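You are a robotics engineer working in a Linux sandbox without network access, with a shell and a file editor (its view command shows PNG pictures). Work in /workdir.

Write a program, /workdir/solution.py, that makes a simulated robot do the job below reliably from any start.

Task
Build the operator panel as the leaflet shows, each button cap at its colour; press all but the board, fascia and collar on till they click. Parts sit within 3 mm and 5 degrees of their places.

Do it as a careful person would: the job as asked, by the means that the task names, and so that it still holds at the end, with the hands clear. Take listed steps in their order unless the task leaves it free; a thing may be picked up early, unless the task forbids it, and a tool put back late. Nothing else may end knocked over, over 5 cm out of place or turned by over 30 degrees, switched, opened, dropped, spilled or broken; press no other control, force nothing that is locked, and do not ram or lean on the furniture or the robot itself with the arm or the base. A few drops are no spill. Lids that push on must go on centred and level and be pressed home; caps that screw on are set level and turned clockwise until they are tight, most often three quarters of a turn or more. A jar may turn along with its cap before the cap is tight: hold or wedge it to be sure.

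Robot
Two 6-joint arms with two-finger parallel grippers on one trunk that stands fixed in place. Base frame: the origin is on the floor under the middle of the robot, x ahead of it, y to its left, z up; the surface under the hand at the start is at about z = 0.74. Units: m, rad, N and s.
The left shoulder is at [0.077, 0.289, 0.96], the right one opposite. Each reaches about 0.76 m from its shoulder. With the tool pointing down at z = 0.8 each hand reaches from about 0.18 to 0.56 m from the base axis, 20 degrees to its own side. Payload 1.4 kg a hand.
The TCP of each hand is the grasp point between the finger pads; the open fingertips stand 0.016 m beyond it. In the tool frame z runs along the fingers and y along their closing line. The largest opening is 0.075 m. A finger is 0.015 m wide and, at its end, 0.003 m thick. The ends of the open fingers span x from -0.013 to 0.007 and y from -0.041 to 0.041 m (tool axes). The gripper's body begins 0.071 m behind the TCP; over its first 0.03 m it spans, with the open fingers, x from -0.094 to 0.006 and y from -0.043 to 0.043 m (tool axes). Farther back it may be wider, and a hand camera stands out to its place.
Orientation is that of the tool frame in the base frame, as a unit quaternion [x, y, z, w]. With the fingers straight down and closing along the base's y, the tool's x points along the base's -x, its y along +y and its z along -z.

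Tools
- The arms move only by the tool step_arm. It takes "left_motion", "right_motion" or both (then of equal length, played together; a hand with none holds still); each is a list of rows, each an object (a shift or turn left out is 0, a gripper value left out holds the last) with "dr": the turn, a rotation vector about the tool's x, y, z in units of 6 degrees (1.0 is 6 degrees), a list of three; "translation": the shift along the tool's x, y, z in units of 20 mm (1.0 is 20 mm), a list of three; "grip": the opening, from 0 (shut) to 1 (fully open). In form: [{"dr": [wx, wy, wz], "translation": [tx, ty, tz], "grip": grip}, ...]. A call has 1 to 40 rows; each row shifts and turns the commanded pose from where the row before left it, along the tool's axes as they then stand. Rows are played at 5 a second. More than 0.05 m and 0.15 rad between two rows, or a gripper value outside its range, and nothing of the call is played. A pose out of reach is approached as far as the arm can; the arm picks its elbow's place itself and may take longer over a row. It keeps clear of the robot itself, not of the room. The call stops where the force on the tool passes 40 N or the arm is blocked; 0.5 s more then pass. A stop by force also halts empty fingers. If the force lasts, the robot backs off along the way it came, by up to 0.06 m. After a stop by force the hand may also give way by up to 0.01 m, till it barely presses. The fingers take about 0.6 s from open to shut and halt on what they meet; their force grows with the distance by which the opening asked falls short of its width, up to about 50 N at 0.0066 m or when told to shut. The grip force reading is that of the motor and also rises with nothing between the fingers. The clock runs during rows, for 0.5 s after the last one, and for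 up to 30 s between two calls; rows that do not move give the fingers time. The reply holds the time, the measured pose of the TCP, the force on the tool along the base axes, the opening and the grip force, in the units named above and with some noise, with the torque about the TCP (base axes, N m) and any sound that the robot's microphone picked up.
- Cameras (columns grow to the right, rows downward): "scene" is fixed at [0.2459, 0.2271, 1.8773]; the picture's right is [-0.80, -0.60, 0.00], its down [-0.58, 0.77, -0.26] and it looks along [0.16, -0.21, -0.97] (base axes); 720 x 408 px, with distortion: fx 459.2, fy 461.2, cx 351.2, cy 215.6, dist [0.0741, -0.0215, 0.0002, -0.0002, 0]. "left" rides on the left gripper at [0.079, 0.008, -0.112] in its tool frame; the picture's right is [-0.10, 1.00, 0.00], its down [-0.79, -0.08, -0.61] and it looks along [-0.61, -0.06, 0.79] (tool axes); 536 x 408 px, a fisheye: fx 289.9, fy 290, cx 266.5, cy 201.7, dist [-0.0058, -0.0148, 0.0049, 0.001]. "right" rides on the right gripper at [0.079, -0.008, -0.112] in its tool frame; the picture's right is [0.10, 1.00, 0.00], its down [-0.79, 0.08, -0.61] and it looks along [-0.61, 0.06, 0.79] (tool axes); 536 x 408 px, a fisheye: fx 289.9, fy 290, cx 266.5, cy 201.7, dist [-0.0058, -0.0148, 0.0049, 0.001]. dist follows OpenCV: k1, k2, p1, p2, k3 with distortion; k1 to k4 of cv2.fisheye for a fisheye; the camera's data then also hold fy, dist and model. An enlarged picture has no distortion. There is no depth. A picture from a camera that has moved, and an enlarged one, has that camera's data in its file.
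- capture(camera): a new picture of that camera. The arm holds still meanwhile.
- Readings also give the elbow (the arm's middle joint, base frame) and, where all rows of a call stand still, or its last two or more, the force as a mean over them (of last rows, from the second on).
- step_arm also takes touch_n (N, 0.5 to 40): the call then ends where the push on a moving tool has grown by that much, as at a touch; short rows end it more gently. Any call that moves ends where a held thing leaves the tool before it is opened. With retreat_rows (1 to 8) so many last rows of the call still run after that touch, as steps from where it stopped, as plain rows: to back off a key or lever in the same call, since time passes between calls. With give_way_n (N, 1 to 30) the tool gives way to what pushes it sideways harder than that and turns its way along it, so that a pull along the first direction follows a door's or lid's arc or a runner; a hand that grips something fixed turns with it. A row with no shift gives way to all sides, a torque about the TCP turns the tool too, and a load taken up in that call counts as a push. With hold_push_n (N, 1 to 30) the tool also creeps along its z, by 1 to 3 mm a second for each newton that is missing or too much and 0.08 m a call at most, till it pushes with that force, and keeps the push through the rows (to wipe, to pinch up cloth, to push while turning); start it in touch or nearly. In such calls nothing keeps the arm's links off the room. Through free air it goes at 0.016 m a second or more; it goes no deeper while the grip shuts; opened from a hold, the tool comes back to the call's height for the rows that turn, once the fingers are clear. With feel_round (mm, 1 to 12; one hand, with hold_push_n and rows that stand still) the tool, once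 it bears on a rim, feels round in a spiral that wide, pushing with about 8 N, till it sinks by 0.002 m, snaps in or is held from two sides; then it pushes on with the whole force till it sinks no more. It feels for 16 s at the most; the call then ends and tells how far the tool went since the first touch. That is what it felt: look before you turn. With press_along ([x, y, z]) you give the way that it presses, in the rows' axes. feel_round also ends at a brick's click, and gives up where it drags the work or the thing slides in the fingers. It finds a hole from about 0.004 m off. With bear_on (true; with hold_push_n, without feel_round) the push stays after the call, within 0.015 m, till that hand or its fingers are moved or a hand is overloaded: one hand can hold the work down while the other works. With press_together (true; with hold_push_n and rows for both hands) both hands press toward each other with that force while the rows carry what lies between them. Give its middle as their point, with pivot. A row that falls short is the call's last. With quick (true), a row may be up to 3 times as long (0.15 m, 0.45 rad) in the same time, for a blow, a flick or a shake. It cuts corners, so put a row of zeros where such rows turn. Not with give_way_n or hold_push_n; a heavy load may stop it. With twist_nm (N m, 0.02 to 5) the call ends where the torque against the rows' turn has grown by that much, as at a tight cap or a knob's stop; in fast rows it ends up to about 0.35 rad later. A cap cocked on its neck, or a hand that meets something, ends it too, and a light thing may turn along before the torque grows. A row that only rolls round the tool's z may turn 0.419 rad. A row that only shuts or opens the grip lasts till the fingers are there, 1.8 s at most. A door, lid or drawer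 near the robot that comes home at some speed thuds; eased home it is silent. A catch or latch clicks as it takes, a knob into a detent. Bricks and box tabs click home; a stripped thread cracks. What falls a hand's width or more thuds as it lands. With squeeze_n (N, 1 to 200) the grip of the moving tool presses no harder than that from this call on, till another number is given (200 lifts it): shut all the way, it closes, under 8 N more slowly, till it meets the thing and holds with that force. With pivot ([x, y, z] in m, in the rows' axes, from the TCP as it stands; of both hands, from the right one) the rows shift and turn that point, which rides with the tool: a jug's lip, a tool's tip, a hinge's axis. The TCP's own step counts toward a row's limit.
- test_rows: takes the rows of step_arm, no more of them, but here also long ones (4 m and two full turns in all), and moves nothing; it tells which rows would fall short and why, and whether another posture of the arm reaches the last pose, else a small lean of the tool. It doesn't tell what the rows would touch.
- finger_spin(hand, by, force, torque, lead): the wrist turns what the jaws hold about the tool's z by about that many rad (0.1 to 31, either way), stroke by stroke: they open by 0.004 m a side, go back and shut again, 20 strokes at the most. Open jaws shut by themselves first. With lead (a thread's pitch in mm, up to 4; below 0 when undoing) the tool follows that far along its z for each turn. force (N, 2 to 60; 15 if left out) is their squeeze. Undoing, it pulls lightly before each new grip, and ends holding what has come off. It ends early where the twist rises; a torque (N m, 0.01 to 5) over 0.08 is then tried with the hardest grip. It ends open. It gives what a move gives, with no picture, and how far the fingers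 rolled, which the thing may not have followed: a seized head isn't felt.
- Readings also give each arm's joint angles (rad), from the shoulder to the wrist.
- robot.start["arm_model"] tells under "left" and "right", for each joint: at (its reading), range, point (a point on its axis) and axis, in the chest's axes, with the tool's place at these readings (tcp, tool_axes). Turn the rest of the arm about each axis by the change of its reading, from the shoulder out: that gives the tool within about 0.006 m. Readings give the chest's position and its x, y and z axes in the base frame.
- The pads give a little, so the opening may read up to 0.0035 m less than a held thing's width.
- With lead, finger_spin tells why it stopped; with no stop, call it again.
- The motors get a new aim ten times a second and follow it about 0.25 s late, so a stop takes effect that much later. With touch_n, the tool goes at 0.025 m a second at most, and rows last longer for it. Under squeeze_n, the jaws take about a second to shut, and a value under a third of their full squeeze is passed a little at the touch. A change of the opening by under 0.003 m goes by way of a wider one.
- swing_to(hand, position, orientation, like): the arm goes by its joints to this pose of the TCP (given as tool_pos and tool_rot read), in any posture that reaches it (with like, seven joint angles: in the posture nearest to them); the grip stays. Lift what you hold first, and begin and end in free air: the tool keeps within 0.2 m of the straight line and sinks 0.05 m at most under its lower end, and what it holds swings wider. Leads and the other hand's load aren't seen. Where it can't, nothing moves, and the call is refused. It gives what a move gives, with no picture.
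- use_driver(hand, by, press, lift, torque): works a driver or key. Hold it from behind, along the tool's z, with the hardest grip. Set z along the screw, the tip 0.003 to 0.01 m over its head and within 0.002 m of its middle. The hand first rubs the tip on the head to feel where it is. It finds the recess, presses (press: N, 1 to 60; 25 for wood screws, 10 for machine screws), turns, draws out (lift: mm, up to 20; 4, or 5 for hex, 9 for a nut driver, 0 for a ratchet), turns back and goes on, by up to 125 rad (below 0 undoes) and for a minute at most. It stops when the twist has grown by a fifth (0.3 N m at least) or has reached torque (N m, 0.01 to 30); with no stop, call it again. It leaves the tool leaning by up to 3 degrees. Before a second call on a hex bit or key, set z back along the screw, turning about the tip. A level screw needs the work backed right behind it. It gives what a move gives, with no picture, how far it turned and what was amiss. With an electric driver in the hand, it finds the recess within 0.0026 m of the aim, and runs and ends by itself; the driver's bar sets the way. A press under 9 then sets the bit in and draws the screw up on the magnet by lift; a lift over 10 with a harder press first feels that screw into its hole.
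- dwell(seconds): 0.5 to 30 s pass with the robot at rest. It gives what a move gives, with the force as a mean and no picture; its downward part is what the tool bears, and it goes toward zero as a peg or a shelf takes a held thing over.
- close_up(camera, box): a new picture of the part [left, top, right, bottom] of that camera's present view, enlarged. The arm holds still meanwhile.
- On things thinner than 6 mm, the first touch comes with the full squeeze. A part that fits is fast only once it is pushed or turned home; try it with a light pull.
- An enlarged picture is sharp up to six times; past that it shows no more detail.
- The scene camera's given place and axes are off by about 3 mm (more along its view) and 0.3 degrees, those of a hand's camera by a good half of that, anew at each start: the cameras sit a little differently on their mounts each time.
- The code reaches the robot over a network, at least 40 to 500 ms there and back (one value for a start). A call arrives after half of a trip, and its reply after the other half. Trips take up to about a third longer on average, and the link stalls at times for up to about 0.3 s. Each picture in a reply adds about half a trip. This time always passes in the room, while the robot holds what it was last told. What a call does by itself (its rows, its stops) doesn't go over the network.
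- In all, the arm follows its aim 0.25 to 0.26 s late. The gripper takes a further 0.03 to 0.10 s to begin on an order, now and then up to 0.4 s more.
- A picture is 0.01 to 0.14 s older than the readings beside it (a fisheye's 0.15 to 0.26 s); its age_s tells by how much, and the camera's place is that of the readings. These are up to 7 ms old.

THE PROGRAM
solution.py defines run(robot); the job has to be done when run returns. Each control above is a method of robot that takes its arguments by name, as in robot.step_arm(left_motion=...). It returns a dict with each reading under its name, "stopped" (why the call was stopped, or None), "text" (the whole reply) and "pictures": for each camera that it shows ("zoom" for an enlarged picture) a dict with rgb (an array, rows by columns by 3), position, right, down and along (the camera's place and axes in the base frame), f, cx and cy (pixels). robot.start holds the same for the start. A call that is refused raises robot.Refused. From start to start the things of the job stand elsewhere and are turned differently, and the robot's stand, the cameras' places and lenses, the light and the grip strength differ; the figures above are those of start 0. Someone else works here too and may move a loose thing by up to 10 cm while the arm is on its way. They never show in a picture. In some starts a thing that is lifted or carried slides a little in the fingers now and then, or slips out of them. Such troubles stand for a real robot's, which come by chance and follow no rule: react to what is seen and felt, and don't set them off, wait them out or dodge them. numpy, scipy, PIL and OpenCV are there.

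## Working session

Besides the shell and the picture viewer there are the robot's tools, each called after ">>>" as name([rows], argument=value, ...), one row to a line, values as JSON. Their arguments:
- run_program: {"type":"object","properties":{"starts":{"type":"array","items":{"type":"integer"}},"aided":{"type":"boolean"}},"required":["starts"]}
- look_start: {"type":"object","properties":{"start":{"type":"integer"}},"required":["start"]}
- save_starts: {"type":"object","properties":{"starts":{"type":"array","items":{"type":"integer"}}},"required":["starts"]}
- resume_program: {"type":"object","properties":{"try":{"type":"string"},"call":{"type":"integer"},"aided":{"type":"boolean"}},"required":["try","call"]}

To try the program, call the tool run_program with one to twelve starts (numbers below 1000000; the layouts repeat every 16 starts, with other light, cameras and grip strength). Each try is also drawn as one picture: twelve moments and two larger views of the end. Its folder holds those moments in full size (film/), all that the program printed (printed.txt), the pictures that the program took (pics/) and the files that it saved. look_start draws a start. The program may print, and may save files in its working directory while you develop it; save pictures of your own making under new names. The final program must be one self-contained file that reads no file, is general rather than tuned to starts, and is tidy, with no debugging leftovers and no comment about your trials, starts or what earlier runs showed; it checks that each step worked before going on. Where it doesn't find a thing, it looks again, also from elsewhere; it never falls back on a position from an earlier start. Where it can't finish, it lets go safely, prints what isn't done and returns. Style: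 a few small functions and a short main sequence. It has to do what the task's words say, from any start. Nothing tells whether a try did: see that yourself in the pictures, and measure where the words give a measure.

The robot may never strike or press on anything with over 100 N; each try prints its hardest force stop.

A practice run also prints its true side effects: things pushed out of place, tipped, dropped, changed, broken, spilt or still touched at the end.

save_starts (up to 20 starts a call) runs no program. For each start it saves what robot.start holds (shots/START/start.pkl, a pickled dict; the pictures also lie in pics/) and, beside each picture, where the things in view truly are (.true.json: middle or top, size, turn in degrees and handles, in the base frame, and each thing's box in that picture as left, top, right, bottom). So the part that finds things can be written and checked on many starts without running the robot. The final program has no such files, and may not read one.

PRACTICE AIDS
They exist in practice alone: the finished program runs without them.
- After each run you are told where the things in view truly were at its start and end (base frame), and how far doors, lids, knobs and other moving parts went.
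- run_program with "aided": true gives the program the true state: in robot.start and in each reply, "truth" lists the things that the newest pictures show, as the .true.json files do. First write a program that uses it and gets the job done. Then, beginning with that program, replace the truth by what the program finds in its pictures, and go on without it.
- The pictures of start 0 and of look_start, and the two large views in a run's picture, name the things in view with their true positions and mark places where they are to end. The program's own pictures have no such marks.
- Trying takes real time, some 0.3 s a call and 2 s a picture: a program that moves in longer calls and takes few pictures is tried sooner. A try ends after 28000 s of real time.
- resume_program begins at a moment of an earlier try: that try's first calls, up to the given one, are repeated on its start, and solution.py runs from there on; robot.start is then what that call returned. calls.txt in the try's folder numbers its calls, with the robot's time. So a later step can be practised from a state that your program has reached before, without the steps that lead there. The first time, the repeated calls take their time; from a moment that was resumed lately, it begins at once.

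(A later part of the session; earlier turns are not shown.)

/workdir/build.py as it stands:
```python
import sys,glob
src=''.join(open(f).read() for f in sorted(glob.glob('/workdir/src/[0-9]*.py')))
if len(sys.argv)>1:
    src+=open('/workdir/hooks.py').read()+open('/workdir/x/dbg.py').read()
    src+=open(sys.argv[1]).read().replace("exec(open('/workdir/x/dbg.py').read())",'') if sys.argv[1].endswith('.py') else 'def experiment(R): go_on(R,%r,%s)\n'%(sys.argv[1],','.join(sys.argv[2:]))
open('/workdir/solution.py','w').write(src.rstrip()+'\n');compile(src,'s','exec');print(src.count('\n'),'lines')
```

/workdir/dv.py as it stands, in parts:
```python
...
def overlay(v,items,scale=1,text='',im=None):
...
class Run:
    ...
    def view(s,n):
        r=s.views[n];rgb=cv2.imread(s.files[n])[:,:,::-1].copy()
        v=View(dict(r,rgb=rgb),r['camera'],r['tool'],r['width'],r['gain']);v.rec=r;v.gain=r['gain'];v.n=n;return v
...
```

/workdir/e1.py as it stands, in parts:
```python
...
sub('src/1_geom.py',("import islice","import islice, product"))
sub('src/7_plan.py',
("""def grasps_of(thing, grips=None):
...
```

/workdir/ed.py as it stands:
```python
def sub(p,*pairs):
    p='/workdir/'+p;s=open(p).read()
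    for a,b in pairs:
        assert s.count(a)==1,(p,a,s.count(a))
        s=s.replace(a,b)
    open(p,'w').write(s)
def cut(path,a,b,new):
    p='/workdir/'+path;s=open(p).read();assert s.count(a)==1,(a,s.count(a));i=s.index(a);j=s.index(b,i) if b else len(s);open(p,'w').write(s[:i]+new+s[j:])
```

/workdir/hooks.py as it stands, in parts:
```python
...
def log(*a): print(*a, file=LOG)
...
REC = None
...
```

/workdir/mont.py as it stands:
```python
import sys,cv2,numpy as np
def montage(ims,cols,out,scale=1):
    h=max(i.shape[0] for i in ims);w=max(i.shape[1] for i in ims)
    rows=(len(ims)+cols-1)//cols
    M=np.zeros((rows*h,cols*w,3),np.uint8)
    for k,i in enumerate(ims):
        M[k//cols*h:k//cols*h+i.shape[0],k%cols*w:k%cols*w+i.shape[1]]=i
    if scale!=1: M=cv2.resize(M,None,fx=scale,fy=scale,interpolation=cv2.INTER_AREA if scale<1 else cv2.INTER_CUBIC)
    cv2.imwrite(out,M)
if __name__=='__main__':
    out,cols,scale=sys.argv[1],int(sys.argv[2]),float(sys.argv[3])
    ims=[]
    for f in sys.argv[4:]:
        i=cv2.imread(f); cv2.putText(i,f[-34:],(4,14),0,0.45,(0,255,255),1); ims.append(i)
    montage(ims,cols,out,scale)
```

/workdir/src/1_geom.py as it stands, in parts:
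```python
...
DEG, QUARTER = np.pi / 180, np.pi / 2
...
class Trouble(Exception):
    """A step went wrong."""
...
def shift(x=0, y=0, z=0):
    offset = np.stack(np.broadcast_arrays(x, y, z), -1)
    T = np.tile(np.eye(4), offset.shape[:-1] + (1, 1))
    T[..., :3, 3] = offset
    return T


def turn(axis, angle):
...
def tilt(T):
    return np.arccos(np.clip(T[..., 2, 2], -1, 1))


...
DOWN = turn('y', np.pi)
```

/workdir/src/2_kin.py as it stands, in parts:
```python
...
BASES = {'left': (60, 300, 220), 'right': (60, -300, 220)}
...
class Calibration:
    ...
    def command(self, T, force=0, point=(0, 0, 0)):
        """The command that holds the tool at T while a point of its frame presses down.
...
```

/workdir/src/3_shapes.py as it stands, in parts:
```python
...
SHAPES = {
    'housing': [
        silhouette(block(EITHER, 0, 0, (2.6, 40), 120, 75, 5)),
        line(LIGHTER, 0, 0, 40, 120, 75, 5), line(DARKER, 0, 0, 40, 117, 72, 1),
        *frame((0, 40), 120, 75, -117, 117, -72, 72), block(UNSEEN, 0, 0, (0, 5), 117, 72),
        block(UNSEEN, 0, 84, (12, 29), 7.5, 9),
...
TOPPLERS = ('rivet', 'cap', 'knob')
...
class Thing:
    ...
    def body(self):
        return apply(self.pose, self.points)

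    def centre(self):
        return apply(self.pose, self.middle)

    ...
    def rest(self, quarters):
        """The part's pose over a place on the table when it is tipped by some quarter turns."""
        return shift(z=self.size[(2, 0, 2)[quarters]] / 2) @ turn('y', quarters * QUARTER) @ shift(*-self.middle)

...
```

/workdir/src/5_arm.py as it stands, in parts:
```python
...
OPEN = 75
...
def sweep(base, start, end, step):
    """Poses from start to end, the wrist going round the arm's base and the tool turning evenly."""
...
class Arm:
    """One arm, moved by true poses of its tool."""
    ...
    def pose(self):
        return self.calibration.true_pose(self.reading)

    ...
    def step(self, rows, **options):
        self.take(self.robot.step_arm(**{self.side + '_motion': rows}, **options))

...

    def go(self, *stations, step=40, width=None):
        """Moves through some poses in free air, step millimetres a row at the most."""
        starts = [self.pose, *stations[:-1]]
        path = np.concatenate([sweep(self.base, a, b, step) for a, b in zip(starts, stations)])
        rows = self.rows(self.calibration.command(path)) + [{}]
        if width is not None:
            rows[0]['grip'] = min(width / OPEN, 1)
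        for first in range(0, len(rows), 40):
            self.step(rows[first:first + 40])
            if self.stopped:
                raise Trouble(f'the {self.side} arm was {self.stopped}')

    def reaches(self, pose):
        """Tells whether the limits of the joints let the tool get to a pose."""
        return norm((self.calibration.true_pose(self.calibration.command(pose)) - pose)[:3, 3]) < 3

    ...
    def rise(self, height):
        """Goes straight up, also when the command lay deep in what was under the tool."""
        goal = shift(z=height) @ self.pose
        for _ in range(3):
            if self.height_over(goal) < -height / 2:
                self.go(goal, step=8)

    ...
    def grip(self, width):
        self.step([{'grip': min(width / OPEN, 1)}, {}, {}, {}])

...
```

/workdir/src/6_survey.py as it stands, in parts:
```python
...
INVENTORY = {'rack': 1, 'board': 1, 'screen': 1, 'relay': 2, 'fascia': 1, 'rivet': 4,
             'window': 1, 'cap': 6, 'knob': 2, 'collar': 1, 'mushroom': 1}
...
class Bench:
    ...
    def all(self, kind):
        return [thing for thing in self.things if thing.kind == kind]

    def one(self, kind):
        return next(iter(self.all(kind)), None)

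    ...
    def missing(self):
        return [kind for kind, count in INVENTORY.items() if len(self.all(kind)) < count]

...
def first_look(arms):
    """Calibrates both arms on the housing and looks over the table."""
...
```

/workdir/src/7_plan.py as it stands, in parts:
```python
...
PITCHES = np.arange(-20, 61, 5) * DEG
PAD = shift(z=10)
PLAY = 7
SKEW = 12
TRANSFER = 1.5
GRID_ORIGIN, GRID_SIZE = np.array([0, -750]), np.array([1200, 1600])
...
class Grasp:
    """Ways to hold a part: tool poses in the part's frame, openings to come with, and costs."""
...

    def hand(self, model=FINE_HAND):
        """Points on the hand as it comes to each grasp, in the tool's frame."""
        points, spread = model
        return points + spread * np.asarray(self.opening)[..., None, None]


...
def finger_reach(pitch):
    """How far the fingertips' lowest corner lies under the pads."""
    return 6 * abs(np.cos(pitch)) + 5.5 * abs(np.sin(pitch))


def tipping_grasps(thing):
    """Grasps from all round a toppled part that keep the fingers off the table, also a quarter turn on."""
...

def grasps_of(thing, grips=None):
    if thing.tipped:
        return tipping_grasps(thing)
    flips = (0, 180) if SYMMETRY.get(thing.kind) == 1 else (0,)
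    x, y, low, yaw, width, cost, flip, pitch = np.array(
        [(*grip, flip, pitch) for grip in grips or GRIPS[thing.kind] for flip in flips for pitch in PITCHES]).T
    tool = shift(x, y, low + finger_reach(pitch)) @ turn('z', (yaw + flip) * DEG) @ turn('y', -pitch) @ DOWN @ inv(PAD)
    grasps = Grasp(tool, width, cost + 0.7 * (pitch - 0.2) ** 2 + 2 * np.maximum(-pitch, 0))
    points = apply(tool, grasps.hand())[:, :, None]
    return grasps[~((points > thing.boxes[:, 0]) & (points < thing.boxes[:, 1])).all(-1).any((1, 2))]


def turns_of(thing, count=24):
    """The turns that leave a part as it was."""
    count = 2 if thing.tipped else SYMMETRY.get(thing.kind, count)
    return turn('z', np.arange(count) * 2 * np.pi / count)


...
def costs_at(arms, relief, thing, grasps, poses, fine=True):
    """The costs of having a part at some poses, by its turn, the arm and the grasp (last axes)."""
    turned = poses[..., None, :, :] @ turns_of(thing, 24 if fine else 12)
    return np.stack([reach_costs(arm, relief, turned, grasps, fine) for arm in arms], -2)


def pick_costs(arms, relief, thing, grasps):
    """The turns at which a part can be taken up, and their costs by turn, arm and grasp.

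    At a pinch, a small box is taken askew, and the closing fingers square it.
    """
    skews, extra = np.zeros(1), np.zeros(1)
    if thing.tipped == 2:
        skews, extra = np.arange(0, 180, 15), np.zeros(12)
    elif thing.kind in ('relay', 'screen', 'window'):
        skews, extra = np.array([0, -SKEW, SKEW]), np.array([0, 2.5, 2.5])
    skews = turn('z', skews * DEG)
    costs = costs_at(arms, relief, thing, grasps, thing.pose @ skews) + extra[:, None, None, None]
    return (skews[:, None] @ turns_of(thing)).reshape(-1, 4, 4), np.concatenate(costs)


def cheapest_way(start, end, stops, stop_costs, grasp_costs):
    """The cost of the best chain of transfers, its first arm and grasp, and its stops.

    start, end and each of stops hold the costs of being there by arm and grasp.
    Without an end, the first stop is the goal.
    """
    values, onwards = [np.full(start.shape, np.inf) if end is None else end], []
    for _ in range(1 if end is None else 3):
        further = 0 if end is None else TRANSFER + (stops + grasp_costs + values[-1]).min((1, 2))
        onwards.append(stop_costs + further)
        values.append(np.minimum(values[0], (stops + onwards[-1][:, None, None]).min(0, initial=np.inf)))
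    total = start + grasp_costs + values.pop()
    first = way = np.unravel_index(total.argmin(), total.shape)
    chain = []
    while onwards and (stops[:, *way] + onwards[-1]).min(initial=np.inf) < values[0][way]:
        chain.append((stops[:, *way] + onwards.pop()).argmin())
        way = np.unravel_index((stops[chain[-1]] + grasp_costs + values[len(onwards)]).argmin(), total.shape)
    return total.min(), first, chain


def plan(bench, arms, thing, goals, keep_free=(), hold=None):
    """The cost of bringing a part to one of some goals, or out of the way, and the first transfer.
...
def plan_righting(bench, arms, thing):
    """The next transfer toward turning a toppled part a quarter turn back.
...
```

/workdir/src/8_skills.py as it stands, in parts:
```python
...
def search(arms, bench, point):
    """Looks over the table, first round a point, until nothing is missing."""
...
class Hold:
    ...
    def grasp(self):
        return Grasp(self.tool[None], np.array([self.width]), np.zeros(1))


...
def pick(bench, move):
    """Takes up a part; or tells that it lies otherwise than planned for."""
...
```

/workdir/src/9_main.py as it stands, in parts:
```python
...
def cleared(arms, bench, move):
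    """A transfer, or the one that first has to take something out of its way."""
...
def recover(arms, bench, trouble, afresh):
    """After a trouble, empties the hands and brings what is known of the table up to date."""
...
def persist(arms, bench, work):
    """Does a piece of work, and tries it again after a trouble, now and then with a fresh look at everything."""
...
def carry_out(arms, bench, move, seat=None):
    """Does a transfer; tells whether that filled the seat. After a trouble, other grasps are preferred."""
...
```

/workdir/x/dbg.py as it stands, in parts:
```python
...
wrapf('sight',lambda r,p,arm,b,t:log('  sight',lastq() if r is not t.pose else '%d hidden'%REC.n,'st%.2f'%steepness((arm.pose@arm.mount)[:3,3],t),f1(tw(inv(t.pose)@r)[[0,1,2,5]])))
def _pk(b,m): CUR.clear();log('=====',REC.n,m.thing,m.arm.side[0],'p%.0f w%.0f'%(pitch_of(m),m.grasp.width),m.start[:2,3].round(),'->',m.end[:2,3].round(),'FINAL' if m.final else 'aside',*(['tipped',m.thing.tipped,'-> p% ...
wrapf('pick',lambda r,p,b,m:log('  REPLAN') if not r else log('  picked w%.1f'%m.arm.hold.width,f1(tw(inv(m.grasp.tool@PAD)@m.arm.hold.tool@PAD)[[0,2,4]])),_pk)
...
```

View /workdir/v/a.png

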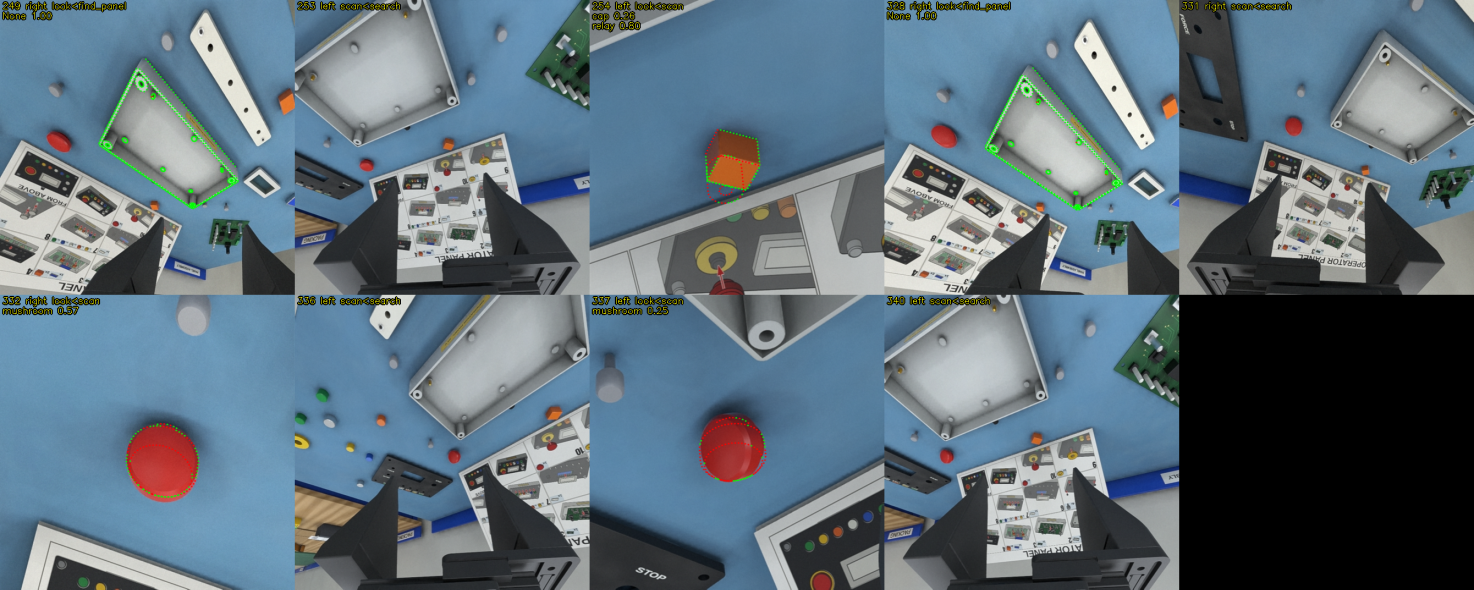

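```bash
cd /workdir && cat t48.py; cat plans.sh; cat ed.py
```

```text
from t5 import *
for s in map(int,sys.argv[1:]):
    rng=np.random.default_rng(s);arms,B=cached(s);S=steps_of_leaflet();res=[]
    while m:=early_transfer(arms,B,sum(S,[])): m.thing.pose=m.end
    for seats in S[:5]:
        while seats:
            seat,m=next_transfer(arms,B,seats);t=m.thing
            if m.final and t.kind=='rivet':
                saved=[x.pose for x in B.things];home=t.pose;rel=Relief(B,B.others(t));done=0
                for k in range(20):
                    a=rng.uniform(0,6.3);q=1+(done==2);t.pose=shift(*rng.uniform(50,100)*np.array([np.cos(a),np.sin(a)]))@level(home)@turn('z',rng.uniform(0,6.3))@t.rest(q)
                    if rel.cost(apply(level(t.pose),ring(0,0,.5,16)))>0 or t.pose[0,3]<185: continue
                    c=t.centre();n=0
                    try:
                        while t.tipped:
                            n+=1
                            if n>7: raise Trouble('loop')
                            _,mm=next_transfer(arms,B,seats);mm.thing.pose=mm.end
                            if mm.thing.tipped: mm.thing.settle()
                        res.append(str(n))
                    except Trouble as e:
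                        h=apply(inv(B.one('housing').pose),c);res.append('FAIL[q%d n%d (%.0f,%.0f) r%.0f h(%.0f,%.0f) yaw%.0f]'%(q,n,*c[:2],min(norm(c[:2]-a.base[:2,3]) for a in arms),*h[:2],np.arctan2(t.pose[1,2],t.pose[0,2])/DEG))
                    for x,p in zip(B.things,saved): x.pose=p
                    done+=1
                    if done==3: break
                t.pose=home
            m.thing.pose=m.end
            if m.final: m.thing.pose=seat.pose(B);m.thing.loose=False;seats.remove(seat)
    print(s,*res,flush=True)
export OMP_NUM_THREADS=1; (python t5.py 0 1 2 3 4 5 6 7 > v/p0.txt 2>&1 &  python t5.py 8 9 10 11 12 13 14 15 > v/p1.txt 2>&1; wait); cat v/p0.txt v/p1.txt
def sub(p,*pairs):
    p='/workdir/'+p;s=open(p).read()
    for a,b in pairs:
        assert s.count(a)==1,(p,a,s.count(a))
        s=s.replace(a,b)
    open(p,'w').write(s)
def cut(path,a,b,new):
    p='/workdir/'+path;s=open(p).read();assert s.count(a)==1,(a,s.count(a));i=s.index(a);j=s.index(b,i) if b else len(s);open(p,'w').write(s[:i]+new+s[j:])
```

```bash
cd /workdir && python - <<'E'
import ed
ed.cut('src/5_arm.py','''    def go(self, *stations''','''    def reaches(''','''    def follow(self, commands, width):
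        """Goes through some commands. A row that falls short ends that; returns the commands left then."""
        rows = self.rows(commands) + [{}]
        if width is not None:
            rows[0]['grip'] = min(width / OPEN, 1)
        for first in range(0, len(rows), 40):
            self.step(rows[first:first + 40])
            if self.stopped:
                raise Trouble(f'the {self.side} arm was {self.stopped}')
            if self.fell_short:
                return commands[norm((commands - self.reading) * (200, 200, 200, 1), axis=(1, 2)).argmin() + 1:]
        return commands[:0]

    def go(self, *stations, step=40, width=None):
        """Moves through some poses in free air, step millimetres a row at the most."""
        starts = [self.pose, *stations[:-1]]
        path = np.concatenate([sweep(self.base, a, b, step) for a, b in zip(starts, stations)])
        commands = self.calibration.command(path)
        while len(commands):
            commands = self.follow(commands, width)

''')
ed.sub('src/5_arm.py',('''        self.sounds += re.findall(r'\\b(snap|click|pop)\\b', ' '.join(re.findall('heard:.*', reply.get('text', ''))))
''','''        self.fell_short = 'out of reach' in reply['text']
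        self.sounds += re.findall(r'\\b(snap|click|pop)\\b', ' '.join(re.findall('heard:.*', reply['text'])))
'''))
ed.sub('src/7_plan.py',('''def grasps_of(thing, grips=None):
    if thing.tipped:
        return tipping_grasps(thing)
''','''def end_grasps(thing):
    """Grasps by the two ends of a part that lies on its side."""
    yaw, pitch = (a.ravel() for a in np.meshgrid((-QUARTER, QUARTER), PITCHES))
    tool = shift(z=2.5 + finger_reach(pitch)) @ turn('z', yaw) @ turn('y', -pitch) @ DOWN @ inv(PAD)
    return Grasp(inv(thing.rest(1)) @ tool, np.full(len(pitch), thing.size[2]), np.full(len(pitch), 2))


def grasps_of(thing, grips=None):
    if thing.tipped:
        return tipping_grasps(thing) + end_grasps(thing)
'''),('''    def hand(self, model''','''    def __add__(self, other):
        return Grasp(np.r_[self.tool, other.tool], np.r_[self.width, other.width], np.r_[self.cost, other.cost])

    def hand(self, model'''))
E
export OMP_NUM_THREADS=1; (timeout 1500 python t48.py 0 1 2 3 4 5 6 7 > v/q0.txt 2>&1 &  timeout 1500 python t48.py 8 9 10 11 12 13 14 15 > v/q1.txt 2>&1; wait); cat v/q0.txt v/q1.txt
```

```text
Still running in the background as job /tmp/bash_jobs.1000/2c4077e019f7 (pid 9052).
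```

```bash
cd /workdir && cat v/q0.txt v/q1.txt
```

```text
0 2 2 3 2 FAIL[q1 n1 (741,-120) r686 h(170,219) yaw32] 2 1 2 FAIL[q1 n1 (725,-127) r669 h(178,203) yaw94] 1 2
1 3 FAIL[q1 n1 (317,95) r323 h(40,-90) yaw-58] 4 2 2 3 2 2 3 2 3 2
2 FAIL[q1 n1 (448,12) r454 h(18,-128) yaw147] 2 2 2 2 2 2 2 2 2 FAIL[q1 n1 (487,100) r449 h(-68,-86) yaw-24] 2
3 2 2 3 2 2 3 2 1 3 2 FAIL[q1 n1 (671,88) r628 h(-40,197) yaw-19] 3
4 2 2 2 2 2 3 2 2 3 2 2 3
5 2 1 3 2 1 2 1 2 3 1 2 3
6 2 2 2 2 2 2 2 2 2 1 1 2
7 1 2 3 2 2 2 1 2 3 2 2 3
8 2 2 3 2 1 3 2 2 3 2 FAIL[q1 n1 (242,274) r110 h(-206,-210) yaw52] 3
9 1 2 3 2 1 3 2 2 3 2 2 3
10 2 2 3 1 2 3 FAIL[q1 n1 (626,134) r594 h(10,168) yaw127] FAIL[q1 n1 (632,130) r600 h(15,174) yaw-48] FAIL[q2 n1 (554,41) r556 h(101,93) yaw-102] 2 3 3
11 2 2 2 1 1 2 2 1 3 2 2 2
12 3 2 4 3 3 3 FAIL[q1 n1 (398,192) r316 h(-60,-86) yaw32] 3 3 FAIL[q1 n1 (344,230) r255 h(-99,-139) yaw-78] 3 3
13 1 2 2 2 2 3 1 1 2 2 2 2
14 2 2 2 3 2 2 3 2 FAIL[q1 n1 (574,154) r506 h(29,98) yaw-130] 2
15 2 1 2 2 2 3 2 3 3 2 2 2
```

```bash
cd /workdir && cp old/src_ctx8a/7_plan.py v/7_old.py && python - <<'E'
import ed
ed.cut('src/7_plan.py','def end_grasps','def grasps_of','')
ed.sub('src/7_plan.py',('tipping_grasps(thing) + end_grasps(thing)','tipping_grasps(thing)'))
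ed.cut('src/7_plan.py','    def __add__','    def hand(','')
ed.cut('src/7_plan.py','def pick_costs','def cheapest_way','''def pick_costs(arms, relief, thing, grasps):
    """The turns at which a part can be taken up, and their costs by turn, arm and grasp.

    At a pinch, a small box or a lying part is taken askew, and the closing fingers square it.
    """
    skews, extra = np.zeros(1), np.zeros(1)
    if thing.tipped == 2:
        skews, extra = np.arange(0, 180, 15), np.zeros(12)
    elif thing.tipped:
        skews, extra = np.array([0, -15, 15, -30, 30, -45, 45]), np.array([0, 2.5, 2.5, 4, 4, 6, 6])
    elif thing.kind in ('relay', 'screen', 'window'):
        skews, extra = np.array([0, -12, 12]), np.array([0, 2.5, 2.5])
    axes = shift(*thing.boxes[0].mean(0)) @ turn('y', -QUARTER * thing.tipped)
    skews = axes @ turn('z', skews * DEG) @ inv(axes)
    costs = costs_at(arms, relief, thing, grasps, thing.pose @ skews) + extra[:, None, None, None]
    return (skews[:, None] @ turns_of(thing)).reshape(-1, 4, 4), np.concatenate(costs)


''')
ed.sub('src/7_plan.py',('SKEW = 12\n',''))
E
grep -n "SKEW\|askew\|move.turn\|move.start" src/*.py x/dbg.py | cut -c1-170
export OMP_NUM_THREADS=1; (timeout 560 python t48.py 0 1 2 3 > v/q0.txt 2>&1 &  timeout 560 python t48.py 8 10 12 14 > v/q1.txt 2>&1; wait); cat v/q0.txt v/q1.txt
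```

```text
src/7_plan.py:224:    At a pinch, a small box or a lying part is taken askew, and the closing fingers square it.
src/8_skills.py:159:    arm, thing, tool = move.arm, move.thing, move.turn @ move.grasp.tool
src/8_skills.py:160:    askew = not thing.round and abs(move.turn[0, 1]) > 0.1
src/8_skills.py:162:    travel(arm, bench, lookout, move.grasp.opening + 4 * askew)
src/8_skills.py:164:    if norm((thing.pose - move.start)[:2, 3]) > 6 or arm.calibration.joints(thing.pose @ tool)[1] < -0.02:
src/8_skills.py:165:        thing.pose = shift(z=(move.start - thing.pose)[2, 3]) @ thing.pose
src/8_skills.py:176:    arm, thing, tool = move.arm, move.thing, move.turn @ move.grasp.tool
src/8_skills.py:189:    above = max(thing.body()[:, 2].max() + 6 - apply(move.start @ grasp.tool, [0, 0, 16])[2], 14)
src/9_main.py:179:    pose = move.start
x/dbg.py:15:def _pk(b,m): CUR.clear();log('=====',REC.n,m.thing,m.arm.side[0],'p%.0f w%.0f'%(pitch_of(m),m.grasp.width),m.start[:2,3].round(),'->',m.end[:2,3].round(),'FI
0 2 2 3 2 FAIL[q1 n1 (741,-120) r686 h(170,219) yaw32] 2 1 2 FAIL[q1 n1 (725,-127) r669 h(178,203) yaw94] 1 2
1 3 3 4 2 2 3 2 2 3 2 3 2
2 FAIL[q1 n1 (448,12) r454 h(18,-128) yaw147] 2 2 2 2 2 2 2 2 2 FAIL[q1 n1 (487,100) r449 h(-68,-86) yaw-24] 2
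3 2 2 3 2 2 3 2 1 3 2 FAIL[q1 n1 (671,88) r628 h(-40,197) yaw-19] 3
8 2 2 3 2 1 3 2 2 3 2 2 3
10 2 2 3 1 2 3 1 2 FAIL[q2 n1 (554,41) r556 h(101,93) yaw-102] 2 2 3
12 3 2 4 3 3 3 FAIL[q1 n1 (398,192) r316 h(-60,-86) yaw32] 3 3 2 3 3
14 2 2 2 3 2 2 3 2 2 2
```

```bash
cd /workdir && python - <<'E'
import ed
ed.sub('src/8_skills.py',('''    askew = not thing.round and abs(move.turn[0, 1]) > 0.1
''','''    askew, planned = not np.isclose(turns_of(thing), move.turn).all((1, 2)).any(), thing.pose
'''),('''    if norm((thing.pose - move.start)[:2, 3]) > 6 or''','''    if norm((thing.pose - planned)[:2, 3]) > 6 or'''),('shift(z=(move.start - thing.pose)[2, 3])','shift(z=(planned - thing.pose)[2, 3])'))
ed.sub('x/dbg.py',("*(['SKEW'] if not m.thing.round and abs(m.turn[0,1])>.1 else [])","*(['SKEW %.0f'%(np.arccos(min(1,m.turn[2,2]))/DEG)] if not np.isclose(turns_of(m.thing),m.turn).all((1,2)).any() else [])"))
E
cat > x/e14.py <<'E'
_pc=pick_costs;FORCE=[0]
def pick_costs(arms,relief,thing,grasps):
    t,c=_pc(arms,relief,thing,grasps)
    if thing.tipped==1 and FORCE[0]:
        c=c+np.where(abs(np.arccos(np.clip(t[:,2,2],-1,1))/DEG-FORCE[0])<1,0,20)[:,None,None]
    return t,c
def experiment(R):
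    arms=[Arm(R,s) for s in BASES];arms[0].other,arms[1].other=arms[::-1]
    bench=first_look(arms);search(arms,bench,bench.one('housing').centre())
    for skew in (45,30,15):
        try:
            for _ in range(4):
                thing=[t for t in bench.all('rivet') if t.pose[2,3]<1.5][0];cost,move=plan(bench,arms,thing,None,thing.body())
                move=cleared(arms,bench,move)
                if move.thing is not thing: carry_out(arms,bench,move)
                elif pick(bench,move): break
            arm=move.arm
            arm.grip(30);arm.grip(0);arm.rise(40)
            log('DROP',REC.n,thing)
            recover(arms,bench,Trouble('dropped'),False)
            log('FOUND',REC.n,bench.missing(),[(str(t),t.tipped,t.centre().round().tolist()) for t in bench.all('rivet')])
            FORCE[0]=skew
            def work():
                tipped=[t for t in bench.things if t.tipped]
                if tipped:
                    m=cleared(arms,bench,plan_righting(bench,arms,tipped[0]))
                    try:
                        carry_out(arms,bench,m)
                        if m.thing.tipped and norm((m.thing.pose-m.start)[:2,3])>30 and m.turn[2,2]<.99: FORCE[0]=0
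                    except Trouble: FORCE[0]=0;raise
            for _ in range(6): persist(arms,bench,work)
            for k in bench.missing(): INVENTORY[k]-=1
        except Trouble as e: log('TROUBLE',e)
E
python build.py x/e14.py
```

```text
2057 lines
```

>>> run_program(starts=[2,4,6,9])

```text
start 2: the program ran to its end; ended at 802 s after 504 calls; force stops 0; side effects: none; picture: runs/035_start2/film.png
truly, at the start (base frame, m): green circuit board middle [0.676, 0.383, 0.767], turned -85.0 degrees; black fascia middle [0.633, -0.215, 0.747], turned -85.0 degrees; yellow collar middle [0.356, -0.143, 0.744], turned 174.0 degrees; orange relay middle [0.705, 0.183, 0.749], turned 35.0 degrees; orange relay middle [0.384, 0.199, 0.749], turned 119.0 degrees; blue screen middle [0.417, 0.421, 0.747], turned -179.0 degrees; grey push rivet middle [0.459, -0.08, 0.753], turned -63.0 degrees; grey push rivet middle [0.431, -0.181, 0.753], turned 128.0 degrees; grey push rivet middle [0.69, 0.022, 0.753], turned -2.0 degrees; grey push rivet middle [0.568, 0.229, 0.753], turned 88.0 degrees; white glass window middle [0.49, 0.307, 0.747], turned 35.0 degrees; green button cap middle [0.473, -0.306, 0.748], turned -100.0 degrees; blue button cap middle [0.571, -0.442, 0.748], turned 93.0 degrees; white button cap middle [0.416, -0.066, 0.748], turned 96.0 degrees; orange button cap middle [0.382, -0.213, 0.748], turned 32.0 degrees; yellow button cap middle [0.43, -0.281, 0.748], turned -92.0 degrees
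truly, at the end (base frame, m): green circuit board middle [0.676, 0.383, 0.767], turned -85.0 degrees; black fascia middle [0.633, -0.215, 0.747], turned -85.0 degrees; yellow collar middle [0.356, -0.143, 0.744], turned 174.0 degrees; orange relay middle [0.705, 0.183, 0.749], turned 35.0 degrees; orange relay middle [0.384, 0.199, 0.749], turned 119.0 degrees; blue screen middle [0.417, 0.421, 0.747], turned -179.0 degrees; grey push rivet middle [0.414, 0.028, 0.756], turned -88.0 degrees; grey push rivet middle [0.414, 0.071, 0.756], turned -133.0 degrees; grey push rivet middle [0.689, 0.023, 0.753], turned -2.0 degrees; grey push rivet middle [0.568, 0.229, 0.753], turned 88.0 degrees; white glass window middle [0.49, 0.307, 0.747], turned 35.0 degrees; green button cap middle [0.473, -0.306, 0.748], turned -100.0 degrees; blue button cap middle [0.571, -0.442, 0.748], turned 93.0 degrees; white button cap middle [0.416, -0.066, 0.748], turned 96.0 degrees; orange button cap middle [0.382, -0.213, 0.748], turned 32.0 degrees; yellow button cap middle [0.392, 0.275, 0.748], turned -5.0 degrees
the yellow cap was not gripped; looking again
the yellow cap was not gripped; looking again
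calls 504 real 1186 wait 1071

start 4: the program ran to its end; ended at 688 s after 445 calls; force stops 0; side effects: none; picture: runs/035_start4/film.png
truly, at the start (base frame, m): green circuit board middle [0.47, 0.375, 0.767], turned -90.0 degrees; black fascia middle [0.488, -0.203, 0.747], turned -94.0 degrees; yellow collar middle [0.258, -0.283, 0.744], turned 17.0 degrees; orange relay middle [0.255, 0.406, 0.749], turned 163.0 degrees; orange relay middle [0.574, 0.392, 0.749], turned 119.0 degrees; blue screen middle [0.32, 0.468, 0.747], turned 49.0 degrees; grey push rivet middle [0.22, 0.341, 0.753], turned 147.0 degrees; grey push rivet middle [0.283, 0.205, 0.753], turned -176.0 degrees; grey push rivet middle [0.37, 0.271, 0.753], turned -28.0 degrees; grey push rivet middle [0.291, 0.117, 0.753], turned 32.0 degrees; white glass window middle [0.286, 0.3, 0.747], turned -68.0 degrees; green button cap middle [0.365, -0.095, 0.748], turned -112.0 degrees; blue button cap middle [0.282, -0.382, 0.748], turned 15.0 degrees; white button cap middle [0.284, -0.017, 0.748], turned -47.0 degrees; orange button cap middle [0.37, -0.139, 0.748], turned -69.0 degrees; yellow button cap middle [0.333, -0.186, 0.748], turned 163.0 degrees
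truly, at the end (base frame, m): green circuit board middle [0.47, 0.375, 0.767], turned -90.0 degrees; black fascia middle [0.488, -0.203, 0.747], turned -94.0 degrees; yellow collar middle [0.258, -0.283, 0.744], turned 17.0 degrees; orange relay middle [0.255, 0.406, 0.749], turned 163.0 degrees; orange relay middle [0.574, 0.392, 0.749], turned 119.0 degrees; blue screen middle [0.32, 0.468, 0.747], turned 49.0 degrees; grey push rivet middle [0.266, 0.034, 0.756], turned -84.0 degrees; grey push rivet middle [0.28, 0.207, 0.753], turned -177.0 degrees; grey push rivet middle [0.266, -0.177, 0.747], turned -137.0 degrees; grey push rivet middle [0.291, 0.117, 0.753], turned 32.0 degrees; white glass window middle [0.326, 0.374, 0.748], turned 22.0 degrees; green button cap middle [0.365, -0.095, 0.748], turned -112.0 degrees; blue button cap middle [0.282, -0.382, 0.748], turned 15.0 degrees; white button cap middle [0.284, -0.017, 0.748], turned -47.0 degrees; orange button cap middle [0.37, -0.139, 0.748], turned -69.0 degrees; yellow button cap middle [0.333, -0.186, 0.748], turned 163.0 degrees
the rivet is not where it was; looking again
the rivet cannot be brought to its place as it sits in the fingers; looking again
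there is no free place for the rivet; looking again
there is no free place for the rivet; looking again
there is no free place for the rivet; looking again
there is no free place for the rivet; looking again
there is no free place for the rivet; looking again
there is no free place for the rivet; looking again
calls 445 real 1046 wait 959

start 6: the program ran to its end; ended at 2022 s after 1122 calls; force stops 0; side effects: none; picture: runs/035_start6/film.png
truly, at the start (base frame, m): green circuit board middle [0.659, 0.342, 0.767], turned -178.0 degrees; black fascia middle [0.643, -0.315, 0.747], turned -100.0 degrees; yellow collar middle [0.359, -0.383, 0.744], turned 103.0 degrees; orange relay middle [0.378, 0.229, 0.749], turned 98.0 degrees; orange relay middle [0.46, 0.022, 0.749], turned -121.0 degrees; blue screen middle [0.473, 0.379, 0.747], turned 47.0 degrees; grey push rivet middle [0.519, 0.145, 0.753], turned 42.0 degrees; grey push rivet middle [0.574, 0.201, 0.753], turned -3.0 degrees; grey push rivet middle [0.44, 0.222, 0.753], turned 69.0 degrees; grey push rivet middle [0.714, 0.023, 0.753], turned 127.0 degrees; white glass window middle [0.443, 0.167, 0.747], turned 175.0 degrees; green button cap middle [0.442, -0.209, 0.748], turned -177.0 degrees; blue button cap middle [0.518, -0.359, 0.748], turned 163.0 degrees; white button cap middle [0.518, -0.18, 0.748], turned 132.0 degrees; orange button cap middle [0.517, -0.269, 0.748], turned 30.0 degrees; yellow button cap middle [0.461, -0.414, 0.748], turned -8.0 degrees
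truly, at the end (base frame, m): green circuit board middle [0.659, 0.342, 0.767], turned -178.0 degrees; black fascia middle [0.643, -0.315, 0.747], turned -100.0 degrees; yellow collar middle [0.359, -0.383, 0.744], turned 103.0 degrees; orange relay middle [0.378, 0.229, 0.749], turned 98.0 degrees; orange relay middle [0.46, 0.022, 0.749], turned -121.0 degrees; blue screen middle [0.473, 0.379, 0.747], turned 47.0 degrees; grey push rivet middle [0.335, 0.02, 0.747], turned -151.0 degrees; grey push rivet middle [0.416, 0.023, 0.756], turned 74.0 degrees; grey push rivet middle [0.44, 0.222, 0.753], turned 69.0 degrees; grey push rivet middle [0.714, 0.024, 0.747], turned 170.0 degrees; white glass window middle [0.586, 0.179, 0.748], turned 161.0 degrees; green button cap middle [0.442, -0.209, 0.748], turned -177.0 degrees; blue button cap middle [0.518, -0.359, 0.748], turned 163.0 degrees; white button cap middle [0.518, -0.18, 0.748], turned 132.0 degrees; orange button cap middle [0.517, -0.269, 0.748], turned 30.0 degrees; yellow button cap middle [0.461, -0.414, 0.748], turned -8.0 degrees
the rivet is not seen in the hand; looking again
the rivet is not seen in the hand; looking again
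the rivet is not seen in the hand; looking again
there is no free place for the rivet; looking again
there is no free place for the rivet; looking again
there is no free place for the rivet; looking again
there is no free place for the rivet; looking again
the rivet is not seen in the hand; looking again
the rivet did not go into its place; looking again
there is no free place for the rivet; looking again
there is no free place for the rivet; looking again
there is no free place for the rivet; looking again
there is no free place for the rivet; looking again
there is no free place for the rivet; looking again
the rivet cannot be stood up again; looking again
the rivet cannot be stood up again; looking again
the rivet cannot be stood up again; looking again
the rivet cannot be stood up again; looking again
the rivet cannot be stood up again; looking again
the rivet cannot be stood up again; looking again
the rivet cannot be stood up again; looking again
the rivet cannot be stood up again; looking again
the rivet cannot be stood up again; looking again
the rivet cannot be stood up again; looking again
calls 1122 real 3040 wait 2821

start 9: the program ran to its end; ended at 584 s after 377 calls; force stops 0; side effects: none; picture: runs/035_start9/film.png
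truly, at the start (base frame, m): green circuit board middle [0.656, 0.435, 0.767], turned -16.0 degrees; black fascia middle [0.575, -0.276, 0.747], turned -92.0 degrees; yellow collar middle [0.356, -0.241, 0.744], turned -127.0 degrees; orange relay middle [0.507, 0.216, 0.749], turned -152.0 degrees; orange relay middle [0.472, 0.305, 0.749], turned -109.0 degrees; blue screen middle [0.379, 0.158, 0.747], turned -179.0 degrees; grey push rivet middle [0.407, 0.276, 0.753], turned -140.0 degrees; grey push rivet middle [0.411, 0.232, 0.753], turned 36.0 degrees; grey push rivet middle [0.544, 0.299, 0.753], turned 95.0 degrees; grey push rivet middle [0.514, -0.115, 0.753], turned 173.0 degrees; white glass window middle [0.47, 0.404, 0.747], turned 109.0 degrees; green button cap middle [0.46, -0.197, 0.748], turned -126.0 degrees; blue button cap middle [0.415, -0.365, 0.748], turned 123.0 degrees; white button cap middle [0.422, -0.099, 0.748], turned -74.0 degrees; orange button cap middle [0.421, -0.263, 0.748], turned 34.0 degrees; yellow button cap middle [0.406, -0.328, 0.748], turned 94.0 degrees
truly, at the end (base frame, m): green circuit board middle [0.656, 0.435, 0.767], turned -16.0 degrees; black fascia middle [0.575, -0.276, 0.747], turned -92.0 degrees; yellow collar middle [0.356, -0.241, 0.744], turned -127.0 degrees; orange relay middle [0.507, 0.216, 0.749], turned -152.0 degrees; orange relay middle [0.472, 0.305, 0.749], turned -109.0 degrees; blue screen middle [0.349, -0.073, 0.747], turned 157.0 degrees; grey push rivet middle [0.407, 0.276, 0.753], turned -140.0 degrees; grey push rivet middle [0.365, 0.115, 0.756], turned 110.0 degrees; grey push rivet middle [0.539, 0.3, 0.753], turned 96.0 degrees; grey push rivet middle [0.366,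 0.027, 0.756], turned 5.0 degrees; white glass window middle [0.47, 0.404, 0.747], turned 109.0 degrees; green button cap middle [0.46, -0.197, 0.748], turned -126.0 degrees; blue button cap middle [0.415, -0.365, 0.748], turned 123.0 degrees; white button cap middle [0.422, -0.099, 0.748], turned -74.0 degrees; orange button cap middle [0.421, -0.263, 0.748], turned 34.0 degrees; yellow button cap middle [0.406, -0.328, 0.748], turned 94.0 degrees
the rivet is not where it was; looking again
calls 377 real 880 wait 818
```

```bash
cd /workdir; for s in 2 4 6 9; do echo "--- $s"; grep -E "^(DROP|FOUND|TROUBLE|=====)|RECOVER|   !|reach miss|CAUGHT|picked|hold" runs/035_start$s/log.txt | grep -v "dropped\|thud" | sed 's/\[(.*//' | uniq | cut -c1-130 | head -62 | paste -sd'|' | sed 's/|=====/\n=/g; s/  */ /g; s/|DROP/\nDROP/g'; done
```

```text
--- 2
===== 137 rivet r p10 w14 [475. -98.] -> [428. -34.] aside| picked w12.6 0.1 -0.1 0.1
DROP 154 rivet|FOUND 164 [] 
= 164 yellow cap r p45 w18 [ 454. -301.] -> [ 393. -428.] aside tipped 2 -> p-35 tilt 100 SKEW 0| picked w16.7 -0.0 0.4 -0.2| hold 180 q0.75 -0.3 0.4 4.6 -0.2 9.2 0.2
= 186 yellow cap r p45 w18 [ 399. -425.] -> [ 392. -421.] aside tipped 1 -> p-35 tilt 10 SKEW 45
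= 189 yellow cap r p45 w18 [ 404. -430.] -> [ 392. -421.] aside tipped 1 -> p-35 tilt 10 SKEW 45| RECOVER 203 the yellow cap was not gripped 
= 207 yellow cap r p35 w18 [ 399. -434.] -> [ 392. -423.] aside tipped 1 -> p-35 tilt 20| picked w16.7 0.3 -0.2 -0.1| hold 225 q0.73 3.0 -0.2 -3.1 -0.5 3.8 -0.8
= 232 rivet l p30 w14 [ 496. -172.] -> [476. 176.] aside tipped 1 -> p30 tilt 90| picked w12.2 0.8 1.4 -0.2| hold 250 q0.80 -0.5 0.1 -0.1 0.0 0.1 0.0
= 257 rivet l p50 w14 [476. 176.] -> [426. 10.] aside tipped 1 -> p-40 tilt 0| picked w12.2 0.5 -0.7 0.1| hold 277 q0.93 -1.0 0.0 -0.0 -0.3 0.6 -0.3
= 289 rivet r p10 w14 [ 452. -200.] -> [427. -35.] aside| picked w12.2 -0.3 0.1 -0.2
DROP 307 rivet|FOUND 318 [] 
= 318 yellow cap r p-30 w18 [ 396. -425.] -> [ 552. -396.] aside tipped 2 -> p50 tilt 100 SKEW 0| picked w16.8 0.9 1.5 0.2| hold 335 q0.59 0.2 0.1 0.4 -0.0 -0.3 -0.0
= 345 yellow cap r p5 w18 [ 553. -392.] -> [ 412. -379.] aside tipped 1 -> p5 tilt 90 SKEW 30| RECOVER 362 the yellow cap was not gripped 
= 366 yellow cap r p5 w18 [ 553. -395.] -> [ 412. -365.] aside tipped 1 -> p5 tilt 90| picked w16.7 -1.8 -1.8 -0.1| hold 384 q0.92 -0.2 0.0 1.3 0.0 -0.7 0.0
= 393 yellow cap r p-30 w18 [ 412. -365.] -> [391. 251.] aside tipped 1 -> p50 tilt 10
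= 396 yellow cap r p-30 w18 [ 405. -367.] -> [391. 251.] aside tipped 1 -> p50 tilt 10| picked w16.8 -0.0 0.6 0.2| hold 413 q1.00 -0.6 0.0 0.1 0.0 -0.0 -0.0
= 424 rivet r p0 w14 [ 491. -141.] -> [ 524. -176.] aside tipped 1 -> p0 tilt 90| picked w12.6 0.2 -0.1 -0.3| hold 442 q0.94 -0.3 -0.1 0.5 0.0 0.1 0.3
= 449 rivet r p50 w14 [ 524. -176.] -> [424. 53.] aside tipped 1 -> p-40 tilt 0| picked w12.2 0.5 -0.1 -0.1| hold 468 q0.82 1.4 -0.0 -0.2 0.1 0.2 0.1
= 480 rivet l p50 w14 [704. 14.] -> [420. 96.] aside| picked w12.4 0.8 1.0 -0.0
DROP 496 rivet|FOUND 504 [] 
--- 4
===== 140 rivet l p10 w14 [268. 229.] -> [248. 189.] aside| picked w12.2 -0.2 -0.2 0.1
DROP 157 rivet|FOUND 165 [] 
= 165 rivet l p0 w14 [210. 367.] -> [248. 189.] aside| picked w12.2 -0.7 1.3 0.3
DROP 181 rivet|FOUND 193 [] 
= 193 rivet l p30 w14 [208. 413.] -> [548. 32.] aside tipped 1 -> p30 tilt 90 SKEW 30| RECOVER 197 the rivet is not where it was 
= 205 rivet l p-20 w14 [201. 334.] -> [260. 512.] aside tipped 1 -> p-20 tilt 90| ! 206 left hand out of reach, approached as far as the arm can: row 13 (row 13: the arm would meet the robot's body; short by 0| picked w12.2 -0.1 0.5 -0.3| hold 222 q0.93 -1.2 -0.1 -0.4 0.0 -0.4 -0.0
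= 230 rivet l p50 w14 [260. 512.] -> [245. 101.] aside tipped 1 -> p-40 tilt 0| picked w12.6 1.1 -0.2 0.1| hold 249 q0.63 8.9 0.8 -16.5 0.8 -17.4 0.8| reach miss 8.5| RECOVER 249 the rivet cannot be brought to its place as it sits in the fingers | RECOVER 250 there is no free place for the rivet | RECOVER 251 there is no free place for the rivet AFRESH| RECOVER 252 there is no free place for the rivet | RECOVER 253 there is no free place for the rivet AFRESH| RECOVER 254 there is no free place for the rivet |TROUBLE there is no free place for the rivet
= 255 rivet l p10 w14 [359. 291.] -> [250. 187.] aside| picked w12.2 -0.2 0.8 0.0
DROP 272 rivet|FOUND 281 [] 
= 281 rivet r p20 w14 [316. 103.] -> [306. -28.] aside tipped 1 -> p20 tilt 90 SKEW 15| picked w14.1 0.4 1.8 -0.2| hold 299 q0.64 0.1 0.3 0.3 -0.0 -0.2 -0.0
= 307 green cap l p15 w18 [240. -92.] -> [512. 156.] aside| picked w16.6 1.6 1.2 0.5| hold 324 q0.96 -1.3 -0.0 1.0 -0.0 -0.4 -0.0
= 334 rivet r p50 w14 [306. -28.] -> [245. 55.] aside tipped 1 -> p-40 tilt 0| picked w12.2 1.6 -0.6 0.0| hold 354 q0.91 0.7 0.1 -0.5 0.1 0.9 0.1
= 365 rivet l p45 w14 [396. 281.] -> [226. 505.] aside tipped 2 -> p-35 tilt 100 SKEW 0| picked w12.2 1.2 0.6 0.1| hold 384 q0.75 -0.6 -0.2 0.0 0.1 0.2 -0.0
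= 394 rivet l p15 w14 [226. 505.] -> [ 226. -169.] aside tipped 1 -> p15 tilt 90| picked w12.6 1.6 -0.3 -0.0| hold 412 q0.96 -2.3 -0.1 -0.6 -0.1 -0.1 -0.2
= 421 window l p5 w48 [275. 323.] -> [320. 396.] aside| picked w47.0 1.1 0.4 -0.1| hold 438 q0.99 -0.7 -0.0 -0.2 -0.2 -0.2 0.1
--- 6
===== 136 rivet l p10 w14 [596. 180.] -> [434. 45.] aside| picked w12.2 -1.8 -2.1 -0.3
DROP 153 rivet|FOUND 174 [] 
= 174 rivet l p45 w14 [597. 216.] -> [422. 359.] aside tipped 2 -> p-35 tilt 100 SKEW 0| picked w12.2 -2.5 1.5 -0.5| hold 193 q0.73 -0.8 -0.0 0.2 -0.1 -0.1 0.1
= 203 rivet l p50 w14 [432. 347.] -> [434. 45.] aside tipped 1 -> p-40 tilt 0 SKEW 45| picked w14.6 0.1 0.9 0.3| hold 223 q0.47 -0.4 -0.2 -0.4 0.0 -0.8 0.0| CAUGHT 233| hold 238 q0.41 -0.1 -0.2 -0.1 0.0 -0.0 0.0| CAUGHT 247| hold 252 q0.47 0.1 0.1 -0.0 0.1 0.1 0.1| CAUGHT 263| hold 268 q0.44 0.0 -0.1 -0.2 0.0 0.1 0.0| CAUGHT 278| hold 283 q0.46 0.0 -0.0 -0.0 0.1 0.0 0.1| CAUGHT 292| RECOVER 297 the rivet is not seen in the hand | hold 301 q0.40 -0.1 -0.1 0.2 -0.0 0.1 -0.0| CAUGHT 312| RECOVER 317 the rivet is not seen in the hand | hold 321 q0.37 -0.0 -0.1 0.1 -0.0 -0.1 -0.0| CAUGHT 333| hold 338 q0.40 0.1 0.2 0.0 -0.0 0.1 0.0| CAUGHT 349| hold 354 q0.47 -0.0 -0.0 -0.0 0.0 -0.3 0.0| CAUGHT 365| hold 370 q0.56 -0.1 -0.1 -0.0 0.0 -0.5 -0.0| CAUGHT 381| hold 386 q0.43 -0.0 -0.1 -0.0 0.0 -0.5 0.0| CAUGHT 397| hold 402 q0.51 0.1 -0.1 -0.2 -0.0 -0.5 -0.0| CAUGHT 413| RECOVER 418 the rivet is not seen in the hand AFRESH| RECOVER 419 there is no free place for the rivet | RECOVER 420 there is no free place for the rivet AFRESH| RECOVER 421 there is no free place for the rivet |TROUBLE there is no free place for the rivet
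= 422 rivet l p10 w14 [541. 124.] -> [436. 45.] aside| picked w12.5 0.4 1.5 0.3
DROP 439 rivet|FOUND 557 ['rivet'] 
= 557 window l p15 w48 [464. 142.] -> [608. 156.] aside| picked w46.8 -0.6 0.8 0.2| hold 575 q0.92 0.2 -0.0 -0.3 -0.0 0.0 -0.1
= 584 rivet l p50 w14 [516. 143.] -> [422. 383.] aside tipped 2 -> p-30 tilt 100 SKEW 0| picked w12.2 0.6 -0.2 -0.3| hold 605 q0.68 0.0 0.2 0.4 0.0 0.6 -0.0
= 612 rivet l p50 w14 [430. 376.] -> [436. 45.] aside tipped 1 -> p-40 tilt 0 SKEW 30| picked w14.6 2.3 -0.0 0.8| hold 631 q0.41 0.2 -0.3 -0.0 0.0 -0.1 0.0| CAUGHT 640| RECOVER 645 the rivet is not seen in the hand | hold 650 q0.48 -0.0 -0.0 0.0 -0.0 -0.1 -0.0| CAUGHT 660| hold 665 q0.54 0.7 -0.8 -0.1 0.0 -4.7 -0.1| CAUGHT 676| hold 681 q0.53 0.1 0.0 -0.0 -0.0 0.1 -0.0| CAUGHT 692| hold 697 q0.43 0.0 -0.0 -0.1 -0.0 -0.0 -0.0
--- 9
===== 137 rivet r p10 w14 [ 537. -119.] -> [380. 66.] aside| picked w12.3 -0.0 0.2 0.0
DROP 154 rivet|FOUND 162 [] 
= 162 rivet l p50 w14 [ 560. -126.] -> [350. 383.] aside tipped 2 -> p-30 tilt 100 SKEW 0| picked w12.3 1.6 0.4 0.2| hold 186 q0.70 -0.6 0.2 0.5 -0.1 0.4 0.1
= 196 rivet l p20 w14 [360. 371.] -> [645. 228.] aside tipped 1 -> p20 tilt 90 SKEW 45
= 199 rivet l p20 w14 [366. 368.] -> [645. 228.] aside tipped 1 -> p20 tilt 90 SKEW 45| picked w14.8 1.5 0.0 -0.0| hold 215 q0.45 -0.4 -0.4 -0.1 0.0 0.2 0.0
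= 226 rivet l p50 w14 [645. 228.] -> [382. 22.] aside tipped 1 -> p-40 tilt 0| RECOVER 230 the rivet is not where it was 
= 234 rivet l p50 w14 [638. 241.] -> [382. 22.] aside tipped 1 -> p-40 tilt 0| picked w12.3 -0.1 -0.1 0.1| hold 252 q0.84 -1.1 -0.0 -0.6 0.2 -0.0 0.1
= 264 screen r p25 w72 [392. 151.] -> [368. -84.] aside| picked w71.1 0.2 1.3 0.1| hold 282 q0.89 -0.1 -0.1 -0.6 0.1 -0.5 -0.2
= 290 rivet l p10 w14 [554. 298.] -> [379. 110.] aside| picked w12.3 0.6 2.7 0.2
DROP 308 rivet|FOUND 318 [] 
= 318 rivet l p10 w14 [423. 226.] -> [379. 110.] aside| picked w12.2 0.4 -0.2 -0.1
DROP 335 rivet|FOUND 345 [] 
= 345 rivet l p50 w14 [484. 228.] -> [379. 110.] aside tipped 1 -> p-40 tilt 0 SKEW 15| picked w12.2 0.2 -0.3 -0.2| hold 364 q0.85 -1.6 -0.1 2.0 -0.7 -0.1 -0.6
```

```bash
cd /workdir && grep -c SKEW runs/028*/log.txt runs/030*/log.txt | grep -v ':0'; python - <<'E'
from dv import *
ims=[]
def add(run,ns):
    r=Run(run)
    for n in ns:
        v=r.view(n);F=[f for f in r.fits if f['n']==n and f['kind'] in TOPPLERS]
        f=max(F,key=lambda f:f['q'])
        ims.append(overlay(v,[(SHAPES[f['kind']],f['T'])],text='%s %d\n'%(run,n)+'\n'.join('%s t%.0f %.2f'%(f['kind'],tilt(f['T'])/DEG,f['q']) for f in F if f['q']>.5)))
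r=Run('035_start2')
ns=sorted({f['n'] for f in r.fits if f['caller']=='identify' and f['kind']=='cap' and tilt(f['T'])>3 and f['q']>.7 and norm(f['T'][:2,3]-(454,-301))<15 and f['n']<165})
ns2=sorted({f['n'] for f in r.fits if f['caller']=='identify' and f['kind']=='cap' and tilt(f['T'])>3 and f['q']>.7 and f['n']>300})
print(ns,ns2)
add('035_start2',ns[:2]+ns2[:1]);add('035_start4',[249])
montage(ims,4,'v/a.png',.7)
E
```

```text
runs/028_start50/log.txt:1
[50, 123] [317]
```

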